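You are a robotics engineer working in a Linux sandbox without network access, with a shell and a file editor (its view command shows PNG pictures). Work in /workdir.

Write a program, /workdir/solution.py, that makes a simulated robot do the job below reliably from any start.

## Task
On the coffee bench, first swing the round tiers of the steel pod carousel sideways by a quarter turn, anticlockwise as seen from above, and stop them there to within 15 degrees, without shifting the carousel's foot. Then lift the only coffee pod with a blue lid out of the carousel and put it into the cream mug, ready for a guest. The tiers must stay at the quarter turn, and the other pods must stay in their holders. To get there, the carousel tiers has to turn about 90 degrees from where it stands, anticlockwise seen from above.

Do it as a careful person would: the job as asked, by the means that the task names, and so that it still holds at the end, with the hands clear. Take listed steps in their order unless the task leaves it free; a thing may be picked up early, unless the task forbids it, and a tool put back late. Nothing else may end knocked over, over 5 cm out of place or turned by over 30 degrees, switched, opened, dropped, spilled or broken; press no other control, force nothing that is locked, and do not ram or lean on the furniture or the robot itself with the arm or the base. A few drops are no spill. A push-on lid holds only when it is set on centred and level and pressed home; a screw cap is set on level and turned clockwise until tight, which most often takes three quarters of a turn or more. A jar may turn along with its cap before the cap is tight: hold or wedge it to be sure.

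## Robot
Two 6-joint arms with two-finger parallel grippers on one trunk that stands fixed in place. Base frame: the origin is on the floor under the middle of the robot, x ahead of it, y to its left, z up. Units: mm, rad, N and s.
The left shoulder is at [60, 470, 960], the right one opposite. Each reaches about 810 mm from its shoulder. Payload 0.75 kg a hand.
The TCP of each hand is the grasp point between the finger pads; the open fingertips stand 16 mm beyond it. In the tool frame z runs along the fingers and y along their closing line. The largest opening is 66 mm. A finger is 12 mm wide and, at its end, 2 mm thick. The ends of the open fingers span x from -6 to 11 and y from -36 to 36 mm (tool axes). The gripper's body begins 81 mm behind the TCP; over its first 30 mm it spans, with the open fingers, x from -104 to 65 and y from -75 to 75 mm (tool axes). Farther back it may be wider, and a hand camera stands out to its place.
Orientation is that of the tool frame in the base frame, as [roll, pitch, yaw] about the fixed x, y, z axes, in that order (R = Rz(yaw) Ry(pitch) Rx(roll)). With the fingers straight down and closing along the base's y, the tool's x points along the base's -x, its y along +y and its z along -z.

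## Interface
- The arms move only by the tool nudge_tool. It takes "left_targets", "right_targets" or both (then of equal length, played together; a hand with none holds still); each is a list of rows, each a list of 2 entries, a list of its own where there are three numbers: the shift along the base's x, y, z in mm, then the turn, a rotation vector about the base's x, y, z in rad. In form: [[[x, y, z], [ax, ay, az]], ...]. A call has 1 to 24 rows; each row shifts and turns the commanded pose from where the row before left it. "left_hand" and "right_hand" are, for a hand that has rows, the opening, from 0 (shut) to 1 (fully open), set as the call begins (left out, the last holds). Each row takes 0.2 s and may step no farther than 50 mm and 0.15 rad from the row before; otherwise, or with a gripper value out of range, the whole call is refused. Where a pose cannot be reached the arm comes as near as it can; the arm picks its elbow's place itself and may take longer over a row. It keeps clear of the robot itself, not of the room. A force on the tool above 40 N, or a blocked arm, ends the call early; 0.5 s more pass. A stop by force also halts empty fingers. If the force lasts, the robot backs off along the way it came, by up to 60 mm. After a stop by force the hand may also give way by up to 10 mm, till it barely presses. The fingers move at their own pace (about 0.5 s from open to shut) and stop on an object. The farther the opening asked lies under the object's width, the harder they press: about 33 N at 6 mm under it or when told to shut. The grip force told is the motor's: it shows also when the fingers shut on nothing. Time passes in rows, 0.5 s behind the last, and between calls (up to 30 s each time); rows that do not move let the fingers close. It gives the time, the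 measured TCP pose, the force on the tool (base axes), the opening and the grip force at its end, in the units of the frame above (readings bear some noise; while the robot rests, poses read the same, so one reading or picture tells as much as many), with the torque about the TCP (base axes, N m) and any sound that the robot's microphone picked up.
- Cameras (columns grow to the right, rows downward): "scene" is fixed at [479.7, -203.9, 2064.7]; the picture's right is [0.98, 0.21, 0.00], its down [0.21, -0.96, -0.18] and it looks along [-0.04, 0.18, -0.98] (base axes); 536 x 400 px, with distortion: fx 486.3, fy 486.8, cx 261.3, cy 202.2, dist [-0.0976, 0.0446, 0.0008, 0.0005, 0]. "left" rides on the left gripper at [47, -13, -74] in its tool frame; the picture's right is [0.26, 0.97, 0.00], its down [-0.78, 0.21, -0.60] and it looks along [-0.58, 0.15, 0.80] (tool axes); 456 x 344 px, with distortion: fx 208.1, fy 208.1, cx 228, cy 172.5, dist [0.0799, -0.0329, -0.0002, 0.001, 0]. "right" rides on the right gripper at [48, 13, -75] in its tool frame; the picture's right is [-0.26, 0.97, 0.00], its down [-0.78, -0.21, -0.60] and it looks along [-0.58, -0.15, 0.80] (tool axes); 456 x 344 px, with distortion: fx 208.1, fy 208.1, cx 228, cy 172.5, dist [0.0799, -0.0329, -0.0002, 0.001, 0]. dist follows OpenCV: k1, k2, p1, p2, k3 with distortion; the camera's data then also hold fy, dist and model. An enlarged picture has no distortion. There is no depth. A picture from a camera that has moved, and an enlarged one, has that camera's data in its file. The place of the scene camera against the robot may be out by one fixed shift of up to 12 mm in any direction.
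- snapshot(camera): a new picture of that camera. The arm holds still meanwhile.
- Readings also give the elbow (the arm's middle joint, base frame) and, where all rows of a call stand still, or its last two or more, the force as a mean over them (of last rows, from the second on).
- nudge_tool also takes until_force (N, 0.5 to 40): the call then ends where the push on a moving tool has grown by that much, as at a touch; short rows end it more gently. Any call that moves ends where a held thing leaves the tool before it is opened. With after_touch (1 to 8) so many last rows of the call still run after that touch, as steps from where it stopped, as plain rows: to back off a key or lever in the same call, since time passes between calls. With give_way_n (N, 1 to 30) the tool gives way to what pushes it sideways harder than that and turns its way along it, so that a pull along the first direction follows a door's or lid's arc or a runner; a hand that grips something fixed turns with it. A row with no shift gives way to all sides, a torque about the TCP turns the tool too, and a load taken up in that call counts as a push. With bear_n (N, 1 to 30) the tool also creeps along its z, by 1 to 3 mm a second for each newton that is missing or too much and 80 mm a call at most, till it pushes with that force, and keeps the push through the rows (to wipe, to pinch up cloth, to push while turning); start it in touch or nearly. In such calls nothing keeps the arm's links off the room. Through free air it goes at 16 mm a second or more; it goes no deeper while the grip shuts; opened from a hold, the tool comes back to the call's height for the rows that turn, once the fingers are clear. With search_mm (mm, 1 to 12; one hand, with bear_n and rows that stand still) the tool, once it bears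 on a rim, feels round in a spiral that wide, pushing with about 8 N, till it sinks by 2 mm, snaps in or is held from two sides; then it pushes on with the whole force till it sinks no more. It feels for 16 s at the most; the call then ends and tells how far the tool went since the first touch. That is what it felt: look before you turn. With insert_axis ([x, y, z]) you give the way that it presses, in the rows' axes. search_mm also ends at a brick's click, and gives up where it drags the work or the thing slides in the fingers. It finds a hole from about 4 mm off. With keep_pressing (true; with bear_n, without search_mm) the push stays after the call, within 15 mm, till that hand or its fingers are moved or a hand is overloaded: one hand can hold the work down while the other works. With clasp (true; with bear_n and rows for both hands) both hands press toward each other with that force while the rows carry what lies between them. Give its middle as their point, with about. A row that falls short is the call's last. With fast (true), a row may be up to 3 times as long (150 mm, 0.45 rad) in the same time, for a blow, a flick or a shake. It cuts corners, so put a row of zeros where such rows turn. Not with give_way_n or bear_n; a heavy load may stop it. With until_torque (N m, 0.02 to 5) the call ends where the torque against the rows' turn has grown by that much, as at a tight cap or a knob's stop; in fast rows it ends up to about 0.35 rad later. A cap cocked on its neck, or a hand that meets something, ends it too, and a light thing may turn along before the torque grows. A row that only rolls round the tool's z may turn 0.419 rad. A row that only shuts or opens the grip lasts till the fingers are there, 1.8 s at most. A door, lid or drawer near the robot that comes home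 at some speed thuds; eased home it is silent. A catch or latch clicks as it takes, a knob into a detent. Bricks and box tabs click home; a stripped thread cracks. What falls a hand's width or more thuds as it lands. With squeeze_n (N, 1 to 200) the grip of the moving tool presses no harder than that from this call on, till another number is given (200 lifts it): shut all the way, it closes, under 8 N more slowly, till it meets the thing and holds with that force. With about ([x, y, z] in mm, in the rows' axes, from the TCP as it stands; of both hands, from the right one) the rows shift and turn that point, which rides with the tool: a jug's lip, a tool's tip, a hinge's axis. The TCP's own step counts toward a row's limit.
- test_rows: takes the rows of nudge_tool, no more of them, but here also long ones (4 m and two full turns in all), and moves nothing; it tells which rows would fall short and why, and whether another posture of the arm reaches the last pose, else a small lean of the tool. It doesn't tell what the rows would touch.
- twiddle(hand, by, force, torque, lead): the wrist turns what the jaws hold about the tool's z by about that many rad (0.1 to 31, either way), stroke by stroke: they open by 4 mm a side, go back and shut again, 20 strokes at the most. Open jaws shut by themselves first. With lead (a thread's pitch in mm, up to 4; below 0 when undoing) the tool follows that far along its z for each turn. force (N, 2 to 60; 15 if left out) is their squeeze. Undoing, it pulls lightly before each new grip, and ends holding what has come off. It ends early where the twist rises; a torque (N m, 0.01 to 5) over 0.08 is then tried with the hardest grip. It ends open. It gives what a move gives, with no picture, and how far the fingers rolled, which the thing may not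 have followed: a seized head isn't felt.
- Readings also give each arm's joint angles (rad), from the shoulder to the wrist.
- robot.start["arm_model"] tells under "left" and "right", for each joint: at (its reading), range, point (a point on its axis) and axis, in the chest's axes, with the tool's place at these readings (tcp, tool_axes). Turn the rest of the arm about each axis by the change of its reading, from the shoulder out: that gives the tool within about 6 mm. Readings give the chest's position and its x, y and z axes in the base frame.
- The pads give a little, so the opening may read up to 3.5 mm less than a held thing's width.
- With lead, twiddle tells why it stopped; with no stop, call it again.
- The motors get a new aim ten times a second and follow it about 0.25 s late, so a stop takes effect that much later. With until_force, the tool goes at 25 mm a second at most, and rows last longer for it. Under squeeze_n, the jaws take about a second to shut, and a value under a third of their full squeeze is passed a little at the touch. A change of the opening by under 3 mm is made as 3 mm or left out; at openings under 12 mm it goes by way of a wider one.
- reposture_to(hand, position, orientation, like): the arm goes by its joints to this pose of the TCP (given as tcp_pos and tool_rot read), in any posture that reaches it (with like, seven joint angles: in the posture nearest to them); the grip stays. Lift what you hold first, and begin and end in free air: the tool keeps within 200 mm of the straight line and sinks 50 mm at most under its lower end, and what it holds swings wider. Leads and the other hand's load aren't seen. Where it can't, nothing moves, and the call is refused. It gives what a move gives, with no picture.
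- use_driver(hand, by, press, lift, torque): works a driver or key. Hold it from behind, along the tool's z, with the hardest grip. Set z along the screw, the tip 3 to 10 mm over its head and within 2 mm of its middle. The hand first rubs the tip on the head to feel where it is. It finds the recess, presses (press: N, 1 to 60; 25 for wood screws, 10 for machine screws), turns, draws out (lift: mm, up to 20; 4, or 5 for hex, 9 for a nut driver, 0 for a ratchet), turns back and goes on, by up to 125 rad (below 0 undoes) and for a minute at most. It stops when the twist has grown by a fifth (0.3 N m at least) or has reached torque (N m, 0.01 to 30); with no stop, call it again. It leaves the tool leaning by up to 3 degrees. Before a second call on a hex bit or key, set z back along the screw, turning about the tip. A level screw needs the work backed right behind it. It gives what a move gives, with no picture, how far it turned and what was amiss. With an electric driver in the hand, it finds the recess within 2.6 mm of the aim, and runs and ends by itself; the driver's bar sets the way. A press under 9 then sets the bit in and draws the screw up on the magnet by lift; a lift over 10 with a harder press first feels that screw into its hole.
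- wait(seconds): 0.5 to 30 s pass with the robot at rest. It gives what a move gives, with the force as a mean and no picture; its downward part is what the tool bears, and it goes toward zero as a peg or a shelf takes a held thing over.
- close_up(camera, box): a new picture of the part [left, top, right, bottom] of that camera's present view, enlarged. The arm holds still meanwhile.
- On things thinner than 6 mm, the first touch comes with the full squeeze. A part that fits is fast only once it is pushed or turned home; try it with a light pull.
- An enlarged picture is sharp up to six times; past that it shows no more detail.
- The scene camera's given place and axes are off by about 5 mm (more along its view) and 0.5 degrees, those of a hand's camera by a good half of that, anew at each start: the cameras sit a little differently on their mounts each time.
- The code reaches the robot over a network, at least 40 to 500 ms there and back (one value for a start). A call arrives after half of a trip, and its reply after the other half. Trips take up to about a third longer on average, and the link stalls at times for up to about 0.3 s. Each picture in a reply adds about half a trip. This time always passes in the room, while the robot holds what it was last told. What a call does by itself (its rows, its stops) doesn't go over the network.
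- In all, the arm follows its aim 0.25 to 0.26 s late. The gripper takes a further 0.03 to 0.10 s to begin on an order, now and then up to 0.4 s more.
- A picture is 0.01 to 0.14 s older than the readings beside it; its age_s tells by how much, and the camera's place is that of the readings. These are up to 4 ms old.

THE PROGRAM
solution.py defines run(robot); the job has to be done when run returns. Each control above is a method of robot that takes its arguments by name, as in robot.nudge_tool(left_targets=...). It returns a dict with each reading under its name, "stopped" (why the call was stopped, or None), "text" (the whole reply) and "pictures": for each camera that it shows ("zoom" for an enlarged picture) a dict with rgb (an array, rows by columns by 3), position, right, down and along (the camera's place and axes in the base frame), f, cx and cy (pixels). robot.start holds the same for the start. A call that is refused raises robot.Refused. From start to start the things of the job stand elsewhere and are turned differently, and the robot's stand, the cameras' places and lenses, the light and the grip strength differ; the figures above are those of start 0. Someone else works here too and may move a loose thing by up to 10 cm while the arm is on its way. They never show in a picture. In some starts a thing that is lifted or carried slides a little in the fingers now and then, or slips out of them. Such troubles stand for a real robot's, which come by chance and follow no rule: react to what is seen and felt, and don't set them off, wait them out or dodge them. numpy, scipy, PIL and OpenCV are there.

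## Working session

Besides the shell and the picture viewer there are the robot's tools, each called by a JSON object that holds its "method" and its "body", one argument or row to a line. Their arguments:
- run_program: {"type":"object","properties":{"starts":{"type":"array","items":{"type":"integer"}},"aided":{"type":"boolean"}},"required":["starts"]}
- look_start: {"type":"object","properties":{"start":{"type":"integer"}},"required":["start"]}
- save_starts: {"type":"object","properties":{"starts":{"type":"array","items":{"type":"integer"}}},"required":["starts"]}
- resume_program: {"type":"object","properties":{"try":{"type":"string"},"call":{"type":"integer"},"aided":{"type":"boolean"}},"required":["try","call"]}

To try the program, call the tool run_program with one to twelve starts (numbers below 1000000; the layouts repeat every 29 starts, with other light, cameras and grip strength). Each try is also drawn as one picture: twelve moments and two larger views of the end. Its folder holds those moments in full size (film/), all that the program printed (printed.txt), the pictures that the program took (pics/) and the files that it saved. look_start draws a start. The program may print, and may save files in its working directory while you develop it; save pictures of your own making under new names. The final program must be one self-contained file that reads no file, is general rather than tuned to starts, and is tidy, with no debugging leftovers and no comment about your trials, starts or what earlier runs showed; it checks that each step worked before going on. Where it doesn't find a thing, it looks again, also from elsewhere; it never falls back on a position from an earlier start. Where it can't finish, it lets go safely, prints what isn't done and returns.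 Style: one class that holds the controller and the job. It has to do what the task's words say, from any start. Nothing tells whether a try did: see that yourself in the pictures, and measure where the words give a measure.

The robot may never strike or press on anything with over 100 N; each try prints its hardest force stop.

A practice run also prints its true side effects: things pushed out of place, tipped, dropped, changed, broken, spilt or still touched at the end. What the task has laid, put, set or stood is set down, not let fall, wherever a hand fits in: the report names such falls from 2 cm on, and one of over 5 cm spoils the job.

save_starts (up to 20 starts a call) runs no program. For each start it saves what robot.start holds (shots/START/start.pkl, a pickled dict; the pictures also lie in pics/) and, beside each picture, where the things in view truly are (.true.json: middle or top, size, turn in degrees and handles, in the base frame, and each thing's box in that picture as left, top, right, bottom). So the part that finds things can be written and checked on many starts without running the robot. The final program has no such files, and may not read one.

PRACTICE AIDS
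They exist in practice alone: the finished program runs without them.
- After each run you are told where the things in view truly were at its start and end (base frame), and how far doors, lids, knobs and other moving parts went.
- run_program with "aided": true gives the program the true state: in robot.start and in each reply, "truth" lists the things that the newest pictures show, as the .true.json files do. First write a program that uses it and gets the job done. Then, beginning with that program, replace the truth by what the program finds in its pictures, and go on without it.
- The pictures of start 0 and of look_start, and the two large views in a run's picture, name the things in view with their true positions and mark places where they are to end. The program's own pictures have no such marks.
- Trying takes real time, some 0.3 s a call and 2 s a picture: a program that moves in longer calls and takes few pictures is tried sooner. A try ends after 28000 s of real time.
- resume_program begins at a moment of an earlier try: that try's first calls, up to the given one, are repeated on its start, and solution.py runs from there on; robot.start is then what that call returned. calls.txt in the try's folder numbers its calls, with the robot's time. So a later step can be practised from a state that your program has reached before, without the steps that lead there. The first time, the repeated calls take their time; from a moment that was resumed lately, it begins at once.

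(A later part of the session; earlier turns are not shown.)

View /workdir/pics/all0.png

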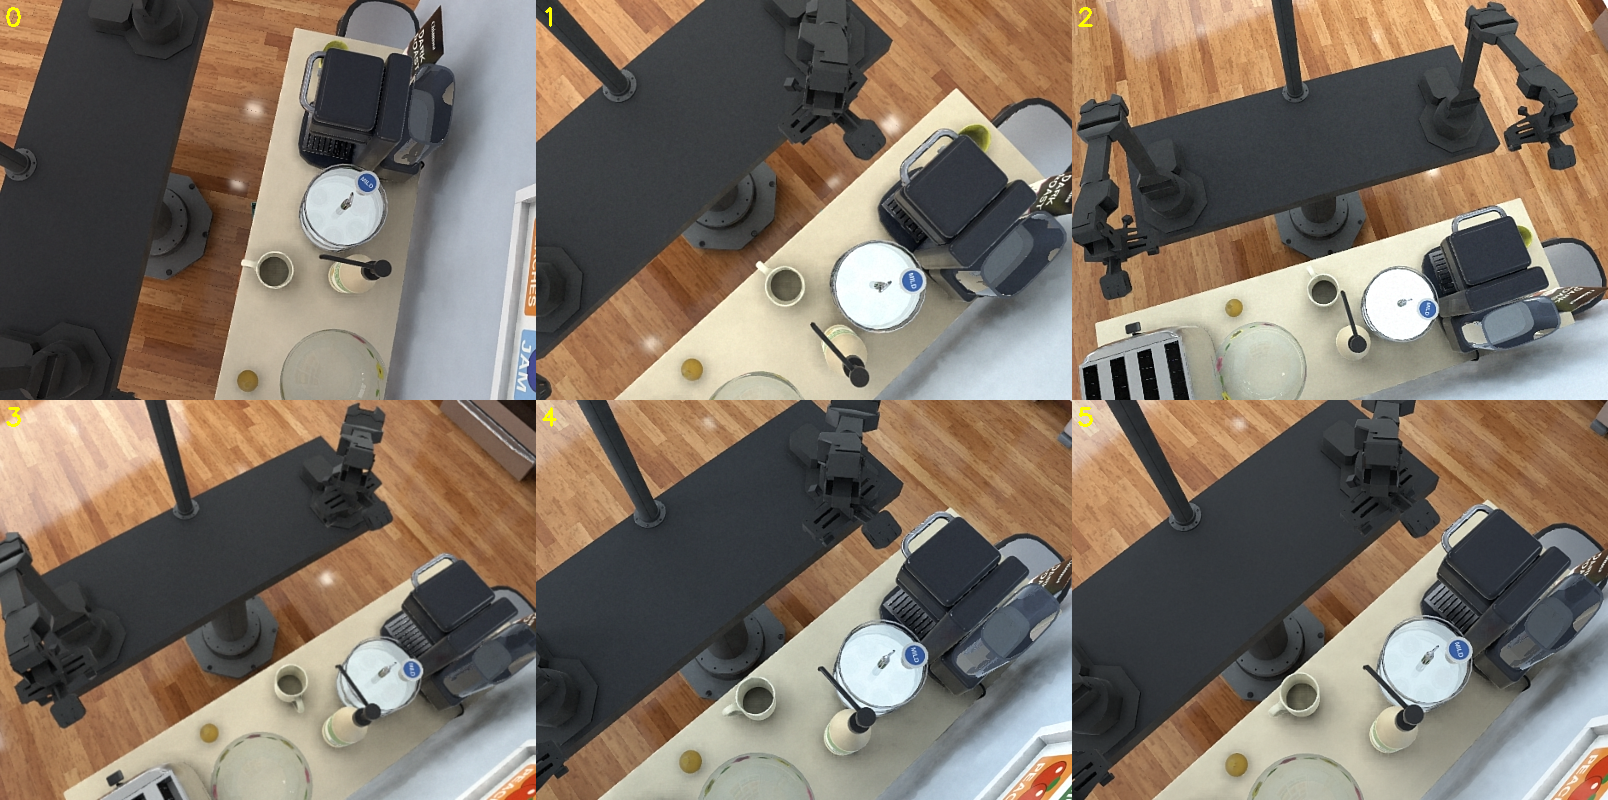

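```bash
cd /workdir; mkdir -p dev; cat > dev/kin.py <<'E'
import numpy as np,pickle
from scipy.spatial.transform import Rotation as Ro
from scipy.optimize import least_squares
M=pickle.load(open('/workdir/shots/0/start.pkl','rb'))['arm_model']
def fk(h,q,pts=False):
    m=M[h];R=np.eye(3);t=np.zeros(3);P=[]
    for i in range(7):
        a=np.array(m['axis'][i]);p=np.array(m['point'][i])
        P.append(R@p+t+[0,0,960])
        if not a.any():continue
        r=Ro.from_rotvec(a/np.linalg.norm(a)*(q[i]-m['at'][i])).as_matrix()
        t=t+R@(p-r@p);R=R@r
    p=R@m['tcp']+t+[0,0,960];Rt=R@np.array(m['tool_axes']).T
    return (p,Rt,np.array(P)) if pts else (p,Rt)
def ik(h,p,R,q0=None):
    m=M[h];idx=[0,1,3,4,5,6]
    q0=np.array(m['at'] if q0 is None else q0)
    rg=np.array(m['range'])[idx]
    def f(x):
        q=np.zeros(7);q[idx]=x
        pp,RR=fk(h,q)
        return np.r_[pp-p,200*Ro.from_matrix(RR@R.T).as_rotvec()]
    r=least_squares(f,np.clip(q0[idx],rg[:,0]+1e-4,rg[:,1]-1e-4),bounds=(rg[:,0],rg[:,1]))
    q=np.zeros(7);q[idx]=r.x
    return q,np.linalg.norm(r.fun)
def ori(head,tilt,roll=0):
    return (Ro.from_euler('z',head,degrees=True)*Ro.from_euler('y',180-tilt,degrees=True)*Ro.from_euler('z',roll,degrees=True)).as_matrix()
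if __name__=='__main__':
    np.set_printoptions(precision=2,suppress=True)
    print(fk('left',[0.855, 0.099, 0.0, 0.897, 0.002, 2.154, 0.853],True))
    print(ori(0,0),ori(0,30))
    for h,sy in(('left',470),('right',-470)):
      for c in [(620,15),(620,115),(520,15),(520,115)]:
        for nm,d in (('pod',(-46,30,1125)),('rim',(-82,0,1090)),('rim2',(-58,-58,1090)),('rim3',(-58,58,1090)),('mug',(-120,-180,990))):
            p=np.array([c[0]+d[0],c[1]+d[1],d[2]])
            hd=np.degrees(np.arctan2(p[1]-sy,p[0]-60))
            print(h,c,nm,round(hd),round(np.hypot(p[0]-60,p[1]-sy)),[round(ik(h,p,ori(hd,t))[1]) for t in (0,15,30,45,60,75,90)])
E
python3 dev/kin.py
cat > solution.py <<'E'
import numpy as np
def run(robot):
    for b in ([290,150,400,260],[230,240,310,300],[300,230,420,320]):
        r=robot.close_up(camera='scene',box=b)
        print({k:v for k,v in r['pictures']['zoom'].items() if k!='rgb'},r['pictures']['zoom']['rgb'].shape, r.keys())
    r=robot.nudge_tool(left_targets=[[[0,-20,0],[0,0,0]]]*20)
    print(r['text'],r['pictures'].keys())
    r=robot.snapshot(camera='left')
    r=robot.nudge_tool(left_targets=[[[10,0,-10],[0,-0.04,0]]]*12)
    print(r['text'],r['pictures'].keys())
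    r=robot.snapshot(camera='left')
    r=robot.close_up(camera='left',box=[114,86,342,258])
    r=robot.snapshot(camera='scene')
E
```

```text
(array([ 282.28,  213.99, 1216.07]), array([[-1.  ,  0.  , -0.01],
       [ 0.  ,  1.  ,  0.01],
       [ 0.01,  0.01, -1.  ]]), array([[  60.  ,  470.  ,  911.9 ],
       [  60.  ,  470.  ,  960.  ],
       [  60.  ,  470.  ,  960.  ],
       [ 118.31,  402.89, 1252.69],
       [ 228.57,  276.26, 1361.38],
       [ 283.65,  212.92, 1415.77],
       [ 282.83,  213.46, 1311.07]]))
[[-1.  0.  0.]
 [ 0.  1.  0.]
 [-0.  0. -1.]] [[-0.87  0.    0.5 ]
 [ 0.    1.    0.  ]
 [-0.5   0.   -0.87]]
left (620, 15) pod -40 667 [112, 75, 39, 2, 0, 0, 0]
left (620, 15) rim -44 660 [96, 59, 22, 0, 0, 0, 0]
left (620, 15) rim2 -46 718 [132, 95, 59, 23, 0, 0, 0]
left (620, 15) rim3 -38 640 [83, 47, 10, 0, 0, 0, 0]
left (620, 15) mug -55 773 [142, 106, 71, 37, 6, 0, 0]
left (620, 115) pod -32 608 [77, 40, 3, 0, 0, 0, 0]
left (620, 115) rim -37 595 [55, 19, 0, 0, 0, 0, 0]
left (620, 115) rim2 -39 650 [90, 53, 16, 0, 0, 0, 0]
left (620, 115) rim3 -31 583 [48, 12, 0, 0, 0, 0, 0]
left (620, 115) mug -51 693 [89, 52, 15, 0, 0, 0, 0]
left (520, 15) pod -46 593 [67, 31, 0, 0, 0, 0, 0]
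left (520, 15) rim -50 592 [53, 17, 0, 0, 0, 0, 0]
left (520, 15) rim2 -52 652 [91, 54, 17, 0, 0, 0, 0]
left (520, 15) rim3 -45 565 [36, 0, 0, 0, 0, 0, 0]
left (520, 15) mug -62 720 [107, 70, 34, 0, 0, 0, 0]
left (520, 115) pod -38 526 [26, 0, 0, 0, 0, 0, 0]
left (520, 115) rim -43 519 [7, 0, 0, 0, 0, 0, 0]
left (520, 115) rim2 -46 576 [43, 7, 0, 0, 0, 0, 0]
left (520, 115) rim3 -36 500 [0, 0, 0, 0, 0, 0, 0]
left (520, 115) mug -58 634 [49, 12, 0, 0, 0, 0, 0]
right (620, 15) pod 45 728 [150, 113, 77, 41, 7, 0, 0]
right (620, 15) rim 45 681 [109, 72, 35, 0, 0, 0, 0]
right (620, 15) rim2 40 659 [95, 58, 21, 0, 0, 0, 0]
right (620, 15) rim3 47 739 [146, 109, 73, 38, 4, 0, 0]
right (620, 15) mug 35 535 [0, 0, 0, 0, 0, 0, 0]
right (620, 115) pod 50 802 [197, 161, 126, 92, 62, 36, 18]
right (620, 115) rim 51 755 [156, 120, 84, 49, 16, 0, 0]
right (620, 115) rim2 46 728 [139, 102, 65, 30, 0, 0, 0]
right (620, 115) rim3 52 816 [196, 160, 126, 93, 63, 39, 23]
right (620, 115) mug 43 598 [25, 0, 0, 0, 0, 0, 0]
right (520, 15) pod 51 661 [109, 72, 35, 0, 0, 0, 0]
right (520, 15) rim 52 615 [68, 31, 0, 0, 0, 0, 0]
right (520, 15) rim2 47 586 [50, 14, 0, 0, 0, 0, 0]
right (520, 15) rim3 53 676 [106, 69, 32, 0, 0, 0, 0]
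right (520, 15) mug 42 457 [0, 0, 0, 0, 0, 0, 0]
right (520, 115) pod 56 741 [158, 122, 85, 50, 17, 0, 0]
right (520, 115) rim 57 696 [119, 82, 45, 9, 0, 0, 0]
right (520, 115) rim2 53 663 [98, 61, 24, 0, 0, 0, 0]
right (520, 115) rim3 58 758 [158, 122, 86, 51, 18, 0, 0]
right (520, 115) mug 50 529 [0, 0, 0, 0, 0, 0, 0]
```

{"method": "run_program", "body": {
  "starts": [0],
  "aided": true
}}

```text
start 0: the program ran to its end; ended at 13 s after 9 calls; force stops 0; side effects: none; picture: runs/003_start0/film.png
truly, at the start (base frame, mm): carousel tiers middle [620.0, 15.0, 1019.0], turned to 0.0 degrees (shut 0.0, open 360.0); coffee pod middle [650.0, 61.0, 1109.0], turned -30.0 degrees; mug middle [490.0, -137.0, 977.0], turned 178.0 degrees; small cup button middle [513.0, 260.0, 1158.0], slid to -0.0 (shut 0.0, open 3.0); toaster cancel button middle [510.0, -565.0, 968.0], slid to -0.0 (shut 0.0, open 2.0); brass weight middle [500.0, -390.0, 955.0], turned -90.0 degrees; toaster browning dial middle [507.0, -625.0, 968.0], turned to 100.0 degrees (shut 0.0, open 250.0); sugar packet dish middle [550.0, 385.0, 960.0], turned -90.0 degrees; sugar packet middle [550.0, 385.0, 948.0], turned -82.0 degrees; toaster lever middle [615.0, -595.0, 1053.0], slid to -0.0 (shut 0.0, open 76.0); brewer lid middle [569.0, 215.0, 1205.0], turned to -0.0 degrees (shut 0.0, open 80.0); toaster middle [632.0, -595.0, 1025.0], turned -90.0 degrees; painted glass bowl middle [670.0, -340.0, 993.0], turned -90.0 degrees
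truly, at the end (base frame, mm): carousel tiers middle [620.0, 15.0, 1019.0], turned to 0.0 degrees (shut 0.0, open 360.0); coffee pod middle [650.0, 61.0, 1109.0], turned -30.0 degrees; mug middle [490.0, -137.0, 977.0], turned 178.0 degrees; coffee pod middle [572.0, 42.0, 977.0], turned 150.0 degrees; coffee pod middle [572.0, -13.0, 977.0], turned -150.0 degrees; pod carousel middle [620.0, 15.0, 1037.0], turned -90.0 degrees; coffee pod middle [620.0, -40.0, 977.0], turned -90.0 degrees; small cup button middle [513.0, 260.0, 1158.0], slid to -0.0 (shut 0.0, open 3.0); coffee pod middle [668.0, 42.0, 977.0], turned 30.0 degrees; coffee pod middle [668.0, -13.0, 977.0], turned -30.0 degrees; brewer lid middle [569.0, 215.0, 1205.0], turned to -0.0 degrees (shut 0.0, open 80.0); pod coffee brewer middle [640.0, 215.0, 1076.0], turned -90.0 degrees; toaster cancel button middle [510.0, -565.0, 968.0], slid to -0.0 (shut 0.0, open 2.0); brass weight middle [500.0, -390.0, 955.0], turned -90.0 degrees; syrup bottle middle [670.0, -115.0, 1077.0], turned -90.0 degrees; toaster browning dial middle [507.0, -625.0, 968.0], turned to 100.0 degrees (shut 0.0, open 250.0)
truly, parts that move: carousel tiers turns from 0 (shut) to 360 (open) degrees: 0 at the start, 0 to 0 on the way, 0 at the end; small cup button slides from 0 (shut) to 3 (open) mm: -0 at the start, -0 to -0 on the way, -0 at the end; toaster cancel button slides from 0 (shut) to 2 (open) mm: -0 at the start, -0 to -0 on the way, -0 at the end; toaster browning dial turns from 0 (shut) to 250 (open) degrees: 100 at the start, 100 to 100 on the way, 100 at the end; toaster lever slides from 0 (shut) to 76 (open) mm: -0 at the start, -0 to -0 on the way, -0 at the end; brewer lid turns from 0 (shut) to 80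 (open) degrees: -0 at the start, -0 to -0 on the way, -0 at the end; large cup button slides from 0 (shut) to 3 (open) mm: -0 at the start, -0 to -0 on the way, -0 at the end
 'text', '3.57 times; it has an f, cx and cy of its own', 'truth', 'pictures'])
{'position': array([ 479.7, -203.9, 2064.7]), 'right': array([0.9773, 0.2119, 0.    ]), 'down': array([ 0.2083, -0.9606, -0.1842]), 'along': array([-0.039 ,  0.18  , -0.9829]), 'f': 3186.3, 'cx': 210.6, 'cy': -247.6, 'age_s': 0.044} (396, 536, 3) dict_keys(['stopped', 'text', '6.55 times; it has an f, cx and cy of its own', 'truth', 'pictures'])
{'position': array([ 479.7, -203.9, 2064.7]), 'right': array([0.9773, 0.2119, 0.    ]), 'down': array([ 0.2083, -0.9606, -0.1842]), 'along': array([-0.039 ,  0.18  , -0.9829]), 'f': 2099.4, 'cx': -163.2, 'cy': -119.9, 'age_s': 0.055} (396, 536, 3) dict_keys(['stopped', 'text', '4.32 times; it has an f, cx and cy of its own', 'truth', 'pictures'])
time: 6.7
left_tcp_pos: [301.3, 83.2, 1156.0]
left_tool_rot: [-3.141, 0.007, -3.14]
left_wrist_force: [-12.9, 20.9, -21.4]
left_moment: [-1.77, -1.02, -0.09]
left_grip_width: 66.0
left_gripper_force: 0.0
left_joint angles: [1.016, 0.562, 0.0, 0.393, -0.007, 2.183, 1.011]
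left_elbow: [171.0, 290.9, 1182.1]
left hand out of reach, approached as far as the arm can: row 20 (row 20: joint 5 at its end (1 is at the shoulder); short by 17.0 mm and 0.0 rad)
right_tcp_pos: [300.3, -470.7, 1157.7]
right_tool_rot: [-3.14, -0.011, -3.142]
right_wrist_force: [-1.2, 2.0, -1.4]
right_moment: [-0.08, -0.27, -0.05]
right_grip_width: 66.0
right_gripper_force: 0.2
right_joint angles: [-0.002, -0.335, 0.0, 1.585, -0.002, 1.902, -0.003]
right_elbow: [17.8, -469.9, 1263.0]
left joints allow a turn about the tool's z of: [4.014, -1.92]
chest position: [0.0, -0.0, 959.9]
chest axes: [[1.0, 0.0, 0.0], [0.0, 1.0, 0.0], [0.0, 0.0, 1.0]] dict_keys([])
time: 10.7
left_tcp_pos: [417.5, 83.8, 1022.5]
left_tool_rot: [3.109, 0.459, 3.12]
left_wrist_force: [10.8, -16.9, 6.3]
left_moment: [0.26, 0.31, 0.12]
left_grip_width: 66.0
left_gripper_force: 0.2
left_joint angles: [0.967, 0.412, 0.0, 1.192, -0.401, 1.307, 1.014]
left_elbow: [159.0, 326.1, 1211.0]
right_tcp_pos: [300.3, -470.7, 1157.7]
right_tool_rot: [-3.14, -0.011, -3.142]
right_wrist_force: [-0.9, 0.9, -1.2]
right_moment: [-0.03, -0.19, -0.05]
right_grip_width: 66.0
right_gripper_force: 0.0
right_joint angles: [-0.002, -0.335, 0.0, 1.585, -0.002, 1.902, -0.003]
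right_elbow: [17.8, -469.9, 1263.0]
left joints allow a turn about the tool's z of: [4.014, -1.92]
chest position: [0.0, -0.0, 959.9]
chest axes: [[1.0, 0.0, 0.0], [0.0, 1.0, 0.0], [0.0, 0.0, 1.0]] dict_keys([])
```

View /workdir/runs/003_start0/film.png

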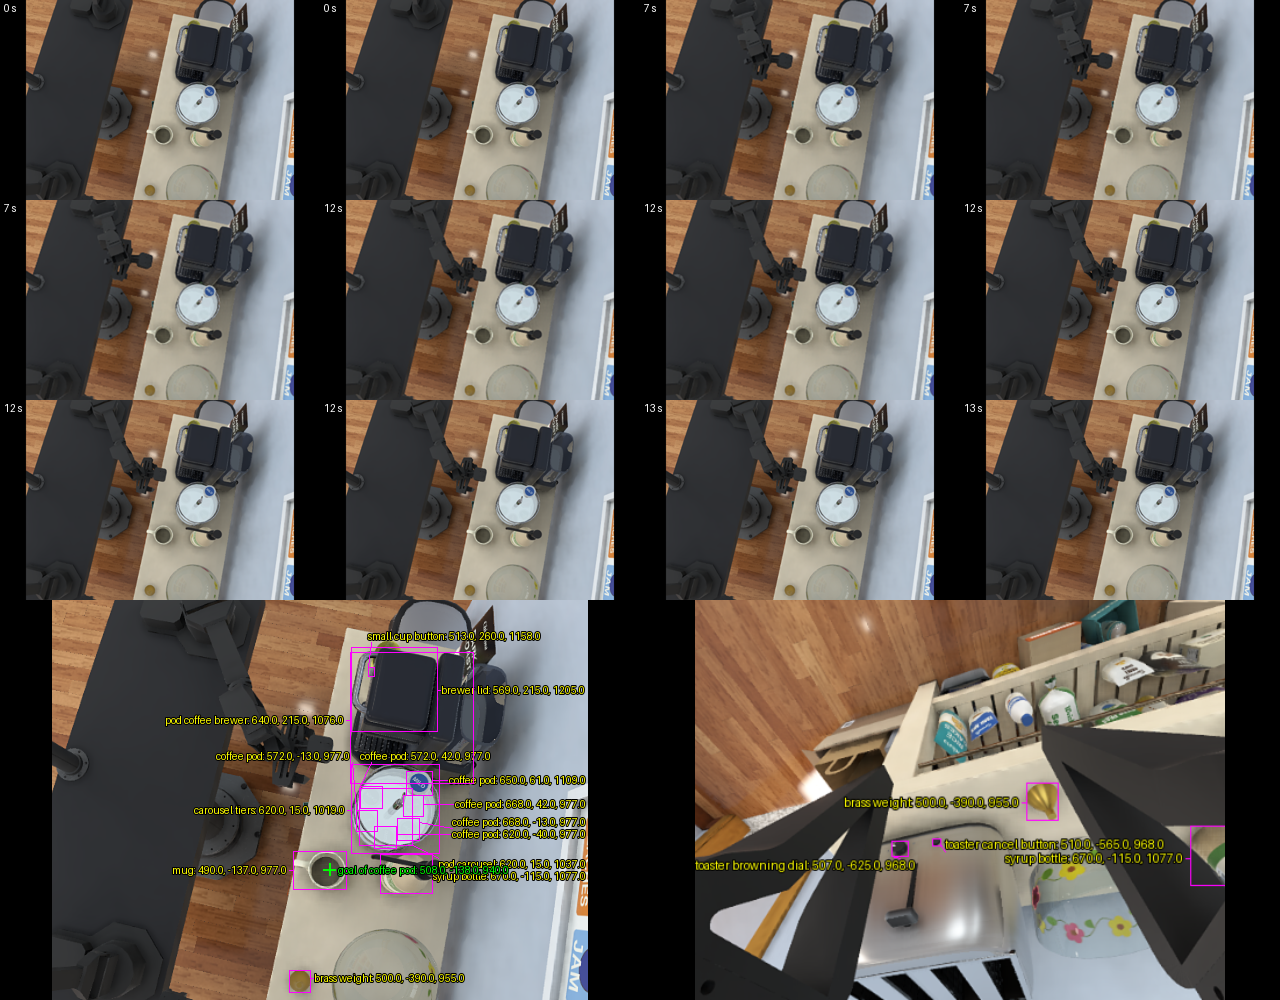

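```bash
cd /workdir; ls -R runs/003_start0; cat runs/003_start0/calls.txt | cut -c1-200; cat > dev/tile.py <<'E'
import sys,cv2,numpy as np
out=sys.argv[1];n=int(sys.argv[2]);sc=float(sys.argv[3]);fs=sys.argv[4:]
ims=[cv2.imread(f) for f in fs]
ims=[cv2.resize(i,None,fx=sc,fy=sc,interpolation=cv2.INTER_CUBIC if sc>1 else cv2.INTER_AREA) for i in ims]
H=max(i.shape[0] for i in ims);W=max(i.shape[1] for i in ims)
rows=(len(ims)+n-1)//n
o=np.zeros((rows*H,n*W,3),np.uint8)
for k,i in enumerate(ims):
    y,x=k//n*H,k%n*W
    o[y:y+i.shape[0],x:x+i.shape[1]]=i
    p=fs[k].split('/')
    cv2.putText(o,(p[-3] if len(p)>2 else '')+' '+p[-1][:-4],(x+3,y+14),0,0.45,(0,255,255),1)
cv2.imwrite(out,o)
E
python3 dev/tile.py pics/t.png 3 1 $(ls runs/003_start0/pics/*.png | grep -v 000_)
```

```text
runs/003_start0:
calls.txt
film
film.png
pics
printed.txt
solution.py

runs/003_start0/film:
00_0s.png
01_0s.png
02_7s.png
03_7s.png
04_7s.png
05_12s.png
06_12s.png
07_12s.png
08_12s.png
09_12s.png
10_13s.png
11_13s.png

runs/003_start0/pics:
000_left.json
000_left.png
000_right.json
000_right.png
000_scene.json
000_scene.png
001_zoom.json
001_zoom.png
002_zoom.json
002_zoom.png
003_zoom.json
003_zoom.png
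006_left.json
006_left.png
008_left.json
008_left.png
009_zoom.json
009_zoom.png
011_scene.json
011_scene.png
1 0.2 s close_up
2 0.9 s close_up
3 1.6 s close_up
4 6.7 s nudge_tool
5 7.2 s snapshot
6 10.7 s nudge_tool
7 11.2 s snapshot
8 11.8 s close_up
9 12.5 s snapshot
```

View /workdir/pics/t.png

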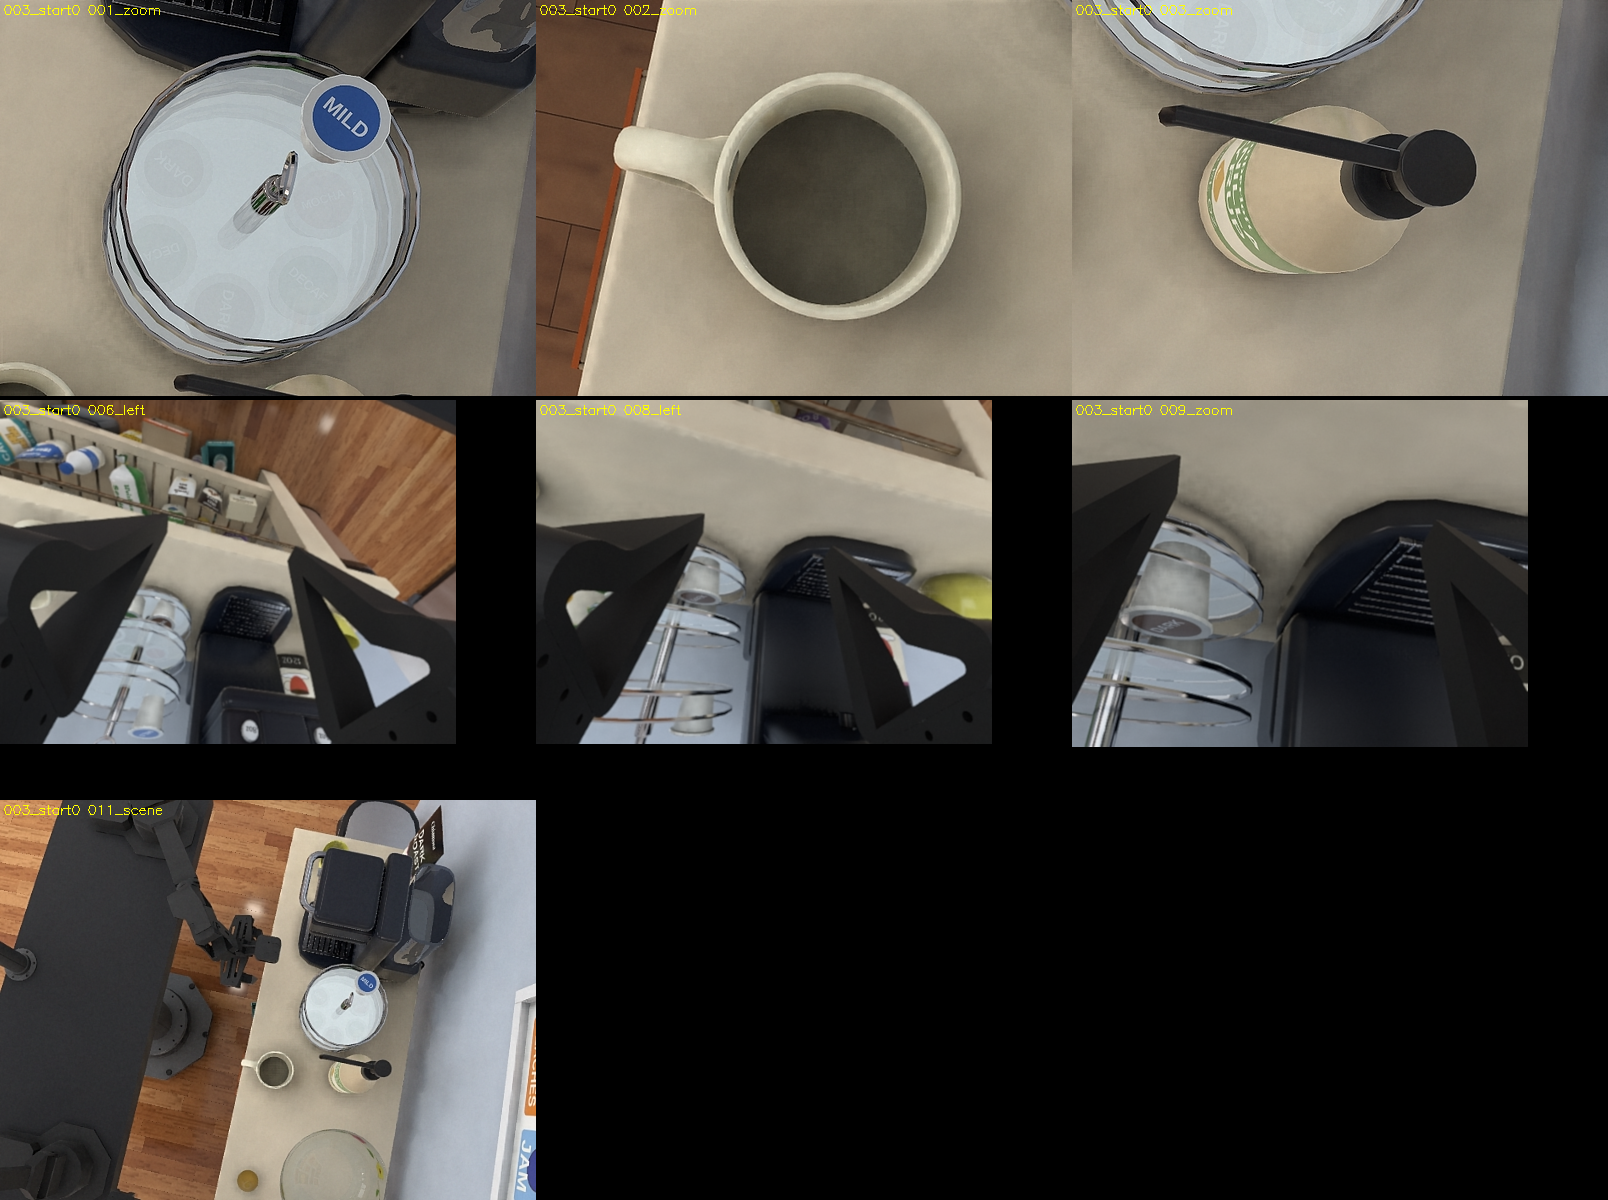

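```bash
cd /workdir; cat > dev/base.py <<'E'
import numpy as np
from scipy.spatial.transform import Rotation as Ro
np.set_printoptions(precision=1,suppress=True,linewidth=200)
def ori(head,tilt,roll=0):
    return Ro.from_euler('z',head,degrees=True)*Ro.from_euler('y',180-tilt,degrees=True)*Ro.from_euler('z',roll,degrees=True)
class B:
    def __init__(s,robot):
        s.r=robot;s.last=robot.start
        s.cmd={h:s.pose(h) for h in('left','right')}
    def pose(s,h): return np.array(s.last[h+'_tcp_pos']),Ro.from_euler('xyz',s.last[h+'_tool_rot'])
    def rep(s,h,tag=''):
        p,R=s.pose(h);c,Rc=s.cmd[h]
        print(tag,'t',s.last['time'],'pos',p,'err',p-c,np.degrees((R*Rc.inv()).as_rotvec()),'F',s.last[h+'_wrist_force'],'w',s.last[h+'_grip_width'],s.last[h+'_gripper_force'],s.last['stopped'],[l for l in s.last['text'].split('\n') if 'reach' in l or 'sound' in l])
    def go(s,h,p,R=None,step=25,rs=0.1,grip=None,tag='',**k):
        c,Rc=s.cmd[h];p=np.array(p,float)
        if R is None:R=Rc
        w=(R*Rc.inv()).as_rotvec();n=int(max(1,np.ceil(np.linalg.norm(p-c)/step),np.ceil(np.linalg.norm(w)/rs)))
        rows=[[((p-c)/n).tolist(),(w/n).tolist()]]*n
        if grip is not None:k[h+'_hand']=grip
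        for i in range(0,n,24):
            s.last=s.r.nudge_tool(**{h+'_targets':rows[i:i+24]},**k)
        s.cmd[h]=(p,R);s.rep(h,tag)
    def by(s,h,d,**k): s.go(h,s.cmd[h][0]+d,**k)
    def true(s,name,r=None):
        return [t for t in (r or s.r.start)['truth'] if t['name']==name]
    def zoom(s,p,half):
        import cv2
        c=s.r.start['pictures']['scene'] if 'scene' in s.r.start['pictures'] else s.r.snapshot(camera='scene')['pictures']['scene']
        v=np.array([c['right'],c['down'],c['along']])@(np.array(p)-c['position'])
        u=cv2.projectPoints(v[None],np.zeros(3),np.zeros(3),np.array([[c['f'],0,c['cx']],[0,c['fy'],c['cy']],[0,0,1]]),np.array(c['dist']))[0].ravel()
        a=half*c['f']/v[2]
        return s.r.close_up(camera='scene',box=[int(u[0]-a*1.34),int(u[1]-a),int(u[0]+a*1.34),int(u[1]+a)])
E
cat dev/base.py > solution.py; cat >> solution.py <<'E'
def run(robot):
    b=B(robot);print(type(robot.start['truth']),str(robot.start['truth'])[:200])
    C=np.array([620,15,0.])
    b.go('left',[330,150,1150],ori(-20,40))
    b.go('left',C+[-160,0,1110],ori(0,55))
    for i in range(2): b.by('left',[0,0,0])
    robot.snapshot(camera='left');robot.close_up(camera='left',box=[114,86,342,258]);b.zoom(C+[-170,40,1130],170)
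    for ax in range(3):
        for sg in (1,1,1,1,-1,-1,-1,-1):
            b.by('left',np.eye(3)[ax]*sg*3,tag=f'{ax}{sg}')
    b.go('left',C+[-110,0,1100],ori(-8,55))
    robot.snapshot(camera='left');robot.close_up(camera='left',box=[114,86,342,258]);b.zoom(C+[-120,0,1130],110)
    b.go('left',C+[-200,100,1150],ori(0,55))
    robot.snapshot(camera='left');robot.close_up(camera='left',box=[114,86,342,258])
    b.by('left',[0,0,0],grip=0)
    robot.snapshot(camera='left');b.zoom(C+[-200,100,1170],110)
E
```

```text
(no output)
```

{"method": "run_program", "body": {
  "starts": [0],
  "aided": true
}}

```text
start 0: the program ran to its end; ended at 48 s after 41 calls; force stops 0; side effects: none; picture: runs/004_start0/film.png
truly, at the start (base frame, mm): carousel tiers middle [620.0, 15.0, 1019.0], turned to 0.0 degrees (shut 0.0, open 360.0); coffee pod middle [650.0, 61.0, 1109.0], turned -30.0 degrees; mug middle [490.0, -137.0, 977.0], turned 178.0 degrees; small cup button middle [513.0, 260.0, 1158.0], slid to -0.0 (shut 0.0, open 3.0); toaster cancel button middle [510.0, -565.0, 968.0], slid to -0.0 (shut 0.0, open 2.0); brass weight middle [500.0, -390.0, 955.0], turned -90.0 degrees; toaster browning dial middle [507.0, -625.0, 968.0], turned to 100.0 degrees (shut 0.0, open 250.0); sugar packet dish middle [550.0, 385.0, 960.0], turned -90.0 degrees; sugar packet middle [550.0, 385.0, 948.0], turned -82.0 degrees; toaster lever middle [615.0, -595.0, 1053.0], slid to -0.0 (shut 0.0, open 76.0); brewer lid middle [569.0, 215.0, 1205.0], turned to -0.0 degrees (shut 0.0, open 80.0); toaster middle [632.0, -595.0, 1025.0], turned -90.0 degrees; painted glass bowl middle [670.0, -340.0, 993.0], turned -90.0 degrees
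truly, at the end (base frame, mm): carousel tiers middle [620.0, 15.0, 1019.0], turned to 0.0 degrees (shut 0.0, open 360.0); coffee pod middle [650.0, 61.0, 1109.0], turned -30.0 degrees; mug middle [490.0, -137.0, 977.0], turned 178.0 degrees; large cup button middle [513.0, 170.0, 1158.0], slid to -0.0 (shut 0.0, open 3.0); small cup button middle [513.0, 260.0, 1158.0], slid to -0.0 (shut 0.0, open 3.0); brewer lid middle [569.0, 215.0, 1205.0], turned to -0.0 degrees (shut 0.0, open 80.0); coffee pod middle [572.0, 42.0, 977.0], turned 150.0 degrees; coffee pod middle [572.0, -13.0, 977.0], turned -150.0 degrees; pod coffee brewer middle [640.0, 215.0, 1076.0], turned -90.0 degrees; pod carousel middle [620.0, 15.0, 1037.0], turned -90.0 degrees; coffee pod middle [620.0, -40.0, 977.0], turned -90.0 degrees; coffee pod middle [668.0, 42.0, 977.0], turned 30.0 degrees; toaster cancel button middle [510.0, -565.0, 968.0], slid to -0.0 (shut 0.0, open 2.0); brass weight middle [500.0, -390.0, 955.0], turned -90.0 degrees; coffee pod middle [668.0, -13.0, 977.0], turned -30.0 degrees; toaster browning dial middle [507.0, -625.0, 968.0], turned to 100.0 degrees (shut 0.0, open 250.0)
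truly, parts that move: carousel tiers turns from 0 (shut) to 360 (open) degrees: 0 at the start, 0 to 0 on the way, 0 at the end; small cup button slides from 0 (shut) to 3 (open) mm: -0 at the start, -0 to -0 on the way, -0 at the end; toaster cancel button slides from 0 (shut) to 2 (open) mm: -0 at the start, -0 to -0 on the way, -0 at the end; toaster browning dial turns from 0 (shut) to 250 (open) degrees: 100 at the start, 100 to 100 on the way, 100 at the end; toaster lever slides from 0 (shut) to 76 (open) mm: -0 at the start, -0 to -0 on the way, -0 at the end; brewer lid turns from 0 (shut) to 80 (open) degrees: -0 at the start, -0 to -0 on the way, -0 at the end; syrup pump slides from 0 (shut) to 20 (open) mm: -0 at the start, -0 to -0 on the way, -0 at the end; large cup button slides from 0 (shut) to 3 (open) mm: -0 at the start, -0 to -0 on the way, -0 at the end
0. ] err [  1.3  -2.1 -10. ] [0.9 0.2 0.2] F [7.0, -11.2, 5.2] w 66.0 0.2 None []
0-1 t 18.3 pos [ 464.8   12.3 1094.3] err [  1.8  -2.7 -15.7] [1.4 0.4 0.3] F [9.8, -16.7, 6.9] w 66.0 0.1 None []
0-1 t 19.4 pos [ 461.9   10.8 1088.9] err [  1.9  -4.2 -21.1] [1.9 0.6 0.2] F [12.1, -21.3, 6.7] w 66.0 0.1 None []
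11 t 20.5 pos [ 461.1   11.9 1080.5] err [  1.1  -6.1 -29.5] [2.6 1.  0.3] F [14.6, -29.9, 7.5] w 66.0 0.0 None []
11 t 21.6 pos [ 460.2   13.5 1081.3] err [  0.2  -7.5 -28.7] [2.6 1.  0.2] F [13.8, -29.5, 6.0] w 66.0 0.0 None []
11 t 22.8 pos [ 460.    17.  1082.2] err [  0.   -7.  -27.8] [2.6 1.  0.1] F [13.7, -28.4, 7.6] w 66.0 0.0 None []
11 t 23.9 pos [ 459.2   20.7 1082.1] err [ -0.8  -6.3 -27.9] [2.6 1.  0.1] F [13.8, -28.5, 6.9] w 66.0 0.1 None []
1-1 t 25.0 pos [ 459.9   20.2 1086.9] err [ -0.1  -3.8 -23.1] [2.1 0.7 0.1] F [-3.9, 7.5, -8.5] w 66.0 0.2 None []
1-1 t 26.1 pos [ 460.3   19.4 1095.8] err [  0.3  -1.6 -14.2] [1.4 0.1 0.1] F [-7.8, 16.5, -8.3] w 66.0 0.0 None []
1-1 t 27.2 pos [ 459.4   18.6 1102. ] err [-0.6  0.6 -8. ] [ 0.7 -0.1  0.3] F [-10.0, 23.8, -9.9] w 66.0 0.1 None []
1-1 t 28.3 pos [ 460.    16.3 1104.1] err [ 0.   1.3 -5.9] [ 0.6 -0.2  0.3] F [-10.9, 26.3, -9.1] w 66.0 0.1 None []
21 t 29.5 pos [ 459.2   15.7 1106.9] err [-0.8  0.7 -6.1] [ 0.7 -0.2  0.2] F [-10.6, 25.4, -10.6] w 66.0 0.0 None []
21 t 30.6 pos [ 459.    15.8 1110.1] err [-1.   0.8 -5.9] [ 0.6 -0.3  0.2] F [-12.2, 25.3, -10.7] w 66.0 0.2 None []
21 t 31.8 pos [ 459.4   14.9 1112.7] err [-0.6 -0.1 -6.3] [ 0.6 -0.3  0.2] F [-12.0, 24.9, -10.7] w 66.0 0.0 None []
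21 t 32.9 pos [ 459.4   14.8 1115.9] err [-0.6 -0.2 -6.1] [ 0.7 -0.2  0.2] F [-12.1, 25.7, -12.1] w 66.0 0.1 None []
2-1 t 34.0 pos [ 459.4   14.6 1116. ] err [-0.6 -0.4 -3. ] [ 0.6 -0.2  0.3] F [-0.1, -1.7, 5.1] w 66.0 0.1 None []
2-1 t 35.1 pos [ 459.4   13.8 1110.5] err [-0.6 -1.2 -5.5] [ 0.7 -0.   0.2] F [3.6, -8.9, 7.4] w 66.0 0.0 None []
2-1 t 36.3 pos [ 459.5   13.3 1104.5] err [-0.5 -1.7 -8.5] [0.9 0.2 0.4] F [3.4, -8.3, 7.4] w 66.0 0.0 None []
2-1 t 37.4 pos [ 459.6   12.8 1102. ] err [-0.4 -2.2 -8. ] [0.9 0.2 0.4] F [4.1, -9.5, 7.1] w 66.0 0.1 None []
 t 39.0 pos [ 506.9   14.3 1096.3] err [-3.1 -0.7 -3.7] [ 0.2 -0.2  0.6] F [-4.2, 3.9, 2.2] w 66.0 0.1 None []
 t 43.1 pos [ 424.3  107.6 1131.9] err [  4.3  -7.4 -18.1] [ 2.   0.9 -0. ] F [11.2, -16.9, 4.7] w 66.0 0.0 None []
 t 46.2 pos [ 423.1  107.9 1131.4] err [  3.1  -7.1 -18.6] [ 2.   0.9 -0. ] F [10.5, -14.3, 3.7] w 0.0 25.8 None []
```

```bash
cd /workdir; head -13 runs/004_start0/printed.txt; python3 dev/tile.py pics/t.png 3 1 $(ls runs/004_start0/pics/*.png | grep -v 000_)
```

```text
<class 'list'> [{'name': 'carousel tiers', 'centre': [620.0, 15.0, 1019.0], 'handles': [[538.0, 15.0, 1087.0]], 'moves': 'turns', 'axis': [0.0, 0.0, 1.0], 'pivot': [620.0, 15.0, 1030.0], 'now': 0.0, 'shut_open': [0.
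 t 3.3 pos [ 327.6  154.2 1146.2] err [-2.4  4.2 -3.8] [1.  0.4 0.3] F [-6.1, 10.5, -7.8] w 66.0 0.0 None []
 t 5.9 pos [ 458.2   15.3 1103.3] err [-1.8  0.3 -6.7] [ 0.8  0.3 -0.1] F [-11.6, 23.7, -8.8] w 66.0 0.0 None []
 t 7.0 pos [ 458.9   14.4 1103.9] err [-1.1 -0.6 -6.1] [ 0.8 -0.   0. ] F [-10.4, 24.1, -9.8] w 66.0 0.0 None []
 t 8.2 pos [ 458.8   14.2 1104.1] err [-1.2 -0.8 -5.9] [ 0.7 -0.  -0.1] F [-9.9, 22.4, -7.6] w 66.0 0.0 None []
01 t 11.2 pos [ 459.5   13.3 1104. ] err [-3.5 -1.7 -6. ] [ 0.6 -0.1 -0. ] F [-12.0, 24.0, -8.9] w 66.0 0.1 None []
01 t 12.4 pos [ 462.6   13.  1103.8] err [-3.4 -2.  -6.2] [ 0.7 -0.2  0.1] F [-13.0, 24.4, -11.0] w 66.0 0.1 None []
01 t 13.6 pos [ 465.9   14.1 1103.8] err [-3.1 -0.9 -6.2] [ 0.8 -0.1  0.2] F [-13.7, 25.0, -10.3] w 66.0 0.0 None []
01 t 14.8 pos [ 469.    13.5 1103.8] err [-3.  -1.5 -6.2] [ 0.7 -0.1  0.1] F [-13.3, 24.8, -10.8] w 66.0 0.2 None []
0-1 t 16.0 pos [ 469.3   13.6 1103.9] err [ 0.3 -1.4 -6.1] [ 0.7 -0.1  0.2] F [0.0, 2.5, 1.5] w 66.0 0.0 None []
0-1 t 17.1 pos [ 467.3   12.9 1100. ] err [  1.3  -2.1 -10. ] [0.9 0.2 0.2] F [7.0, -11.2, 5.2] w 66.0 0.2 None []
0-1 t 18.3 pos [ 464.8   12.3 1094.3] err [  1.8  -2.7 -15.7] [1.4 0.4 0.3] F [9.8, -16.7, 6.9] w 66.0 0.1 None []
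0-1 t 19.4 pos [ 461.9   10.8 1088.9] err [  1.9  -4.2 -21.1] [1.9 0.6 0.2] F [12.1, -21.3, 6.7] w 66.0 0.1 None []
```

View /workdir/pics/t.png

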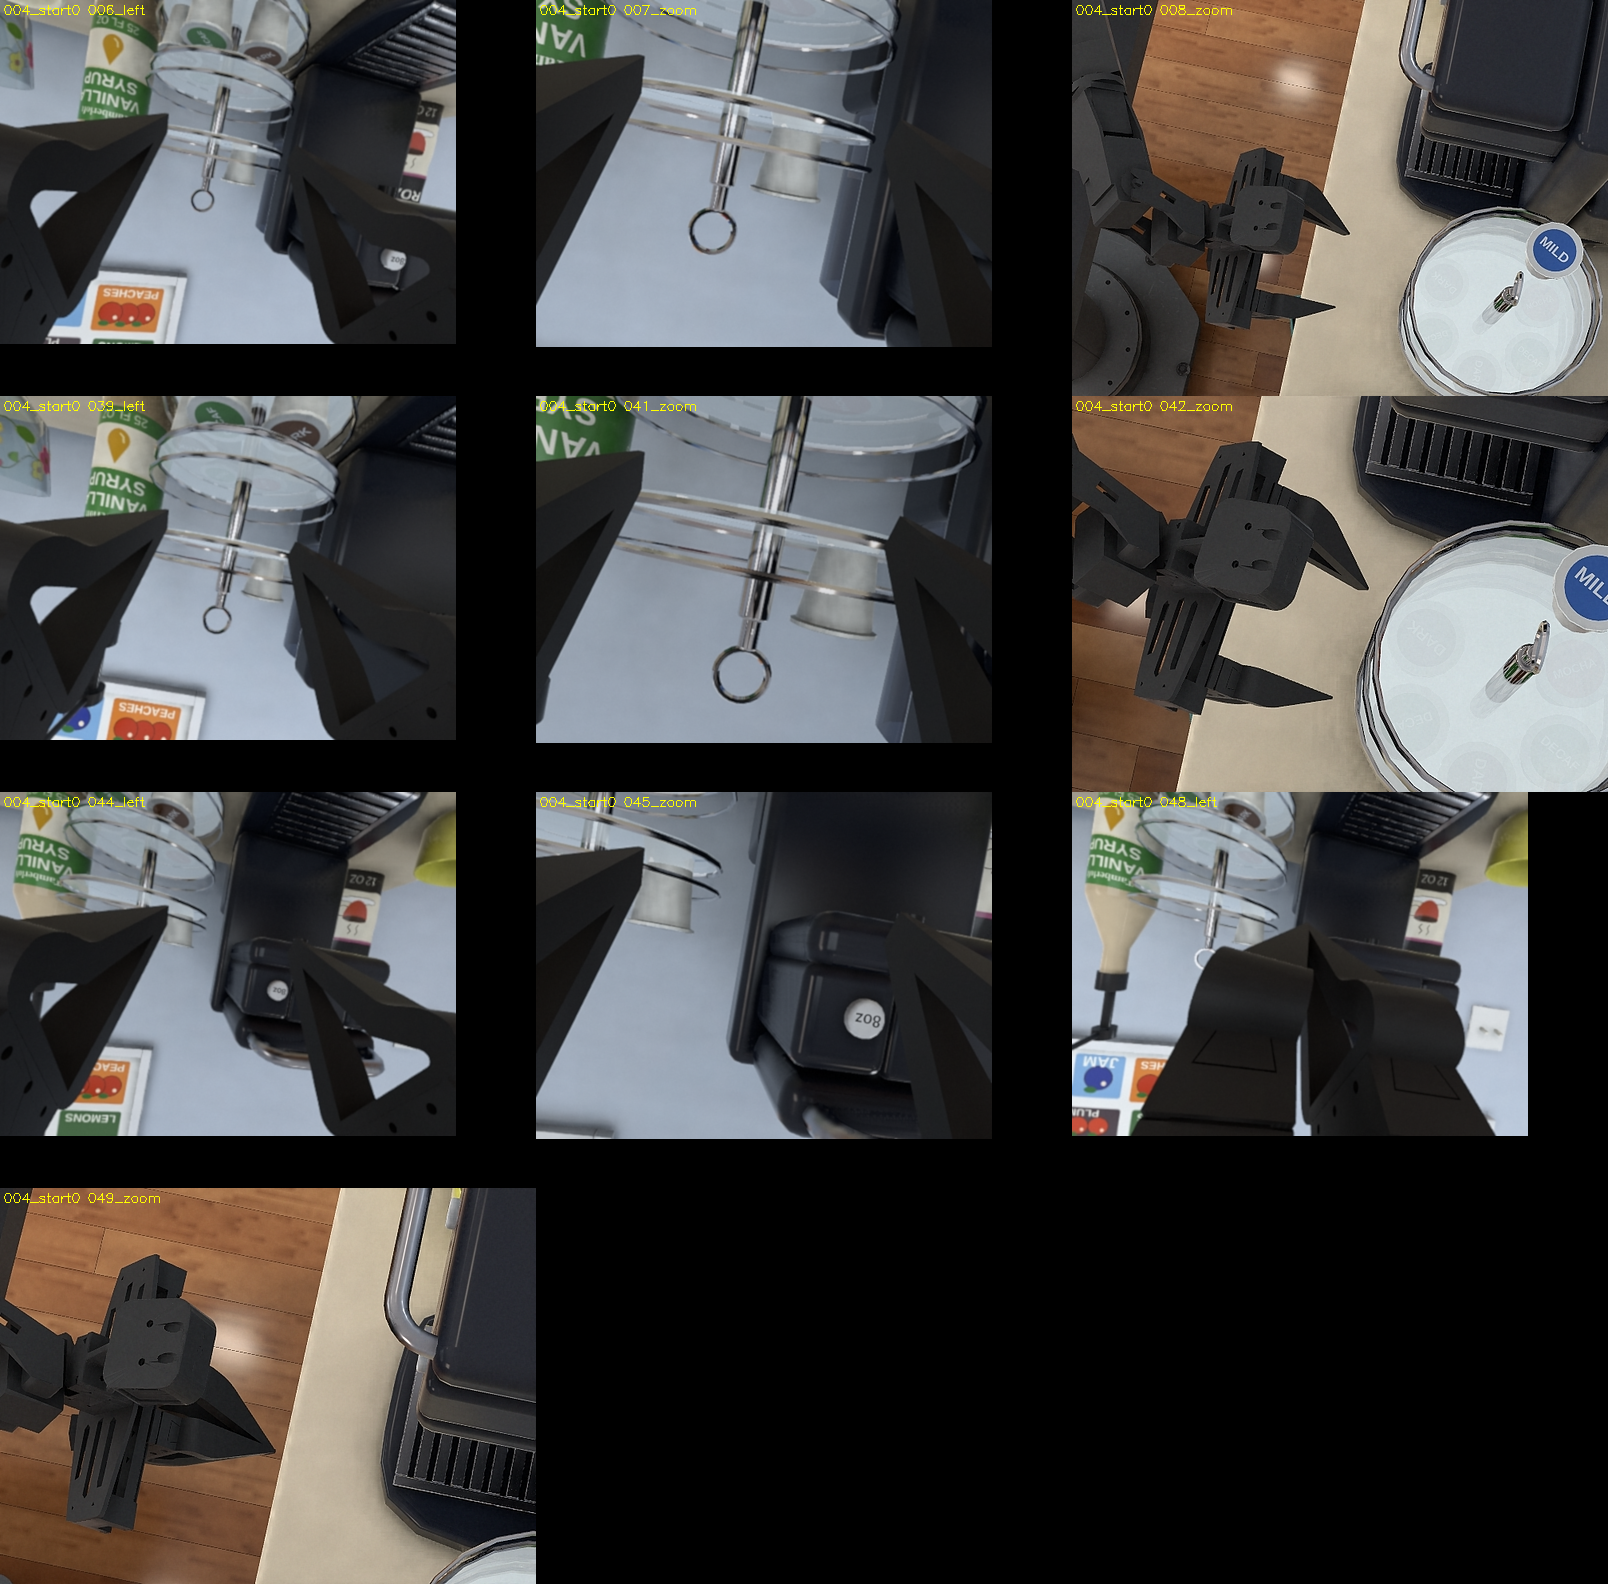

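```bash
cd /workdir; python3 - <<'E'
s=open('dev/base.py').read()
s=s.replace("        s.cmd[h]=(p,R);s.rep(h,tag)","""        s.cmd[h]=(p,R);s.rep(h,tag)
        import json
        open('log.jsonl','a').write(json.dumps(dict(h=h,p=p.tolist(),R=R.as_matrix().tolist(),q=s.last[h+'_joint angles'],pos=s.last[h+'_tcp_pos'],rot=s.last[h+'_tool_rot'],F=s.last[h+'_wrist_force'],M=s.last[h+'_moment'],tag=tag))+'\\n')""")
s+='''    def tr(s,cam='scene'):
        r=s.r.snapshot(camera=cam)
        print('   TRUE',[(t['name'][:9],t['centre'],t.get('now',t.get('tilt'))) for t in r['truth'] if t['name'] in('carousel tiers','pod carousel','mug') or (t['name']=='coffee pod' and t['centre'][2]!=977)])
        return r
'''
open('dev/base.py','w').write(s)
E
cat dev/base.py > solution.py; cat >> solution.py <<'E'
def run(robot):
    b=B(robot)
    C=np.array([620,15,0.])
    b.go('right',[400,-330,1200],ori(20,50))
    b.go('right',[480,-220,1200],ori(12,90))
    b.zoom([420,-230,1200],100)
    b.go('right',[480,-220,1200],ori(12,90,90))
    b.zoom([420,-230,1200],100)
    b.go('right',[330,-470,1200],ori(0,50,0))
    b.go('left',[330,150,1170],ori(-20,40),grip=0)
    b.go('left',C+[-130,50,1150],ori(-15,55))
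    b.go('left',C+[-52,25,1135],ori(-15,58))
    b.zoom(C+[-60,0,1100],110)
    for i in range(12):
        b.by('left',[0,0,-4],tag='down')
        if i%3==2:b.tr('left')
    b.zoom(C+[-60,0,1100],110)
    z=b.cmd['left'][0][2]
    for a in range(160,241,10):
        b.go('left',C+[47*np.cos(np.radians(a))-11,47*np.sin(np.radians(a))+2,z],step=3,tag=f'arc{a}')
        b.tr('left')
    b.zoom(C+[-60,0,1100],110)
    b.by('left',[0,0,70],step=8)
    b.tr()
E
```

```text
(no output)
```

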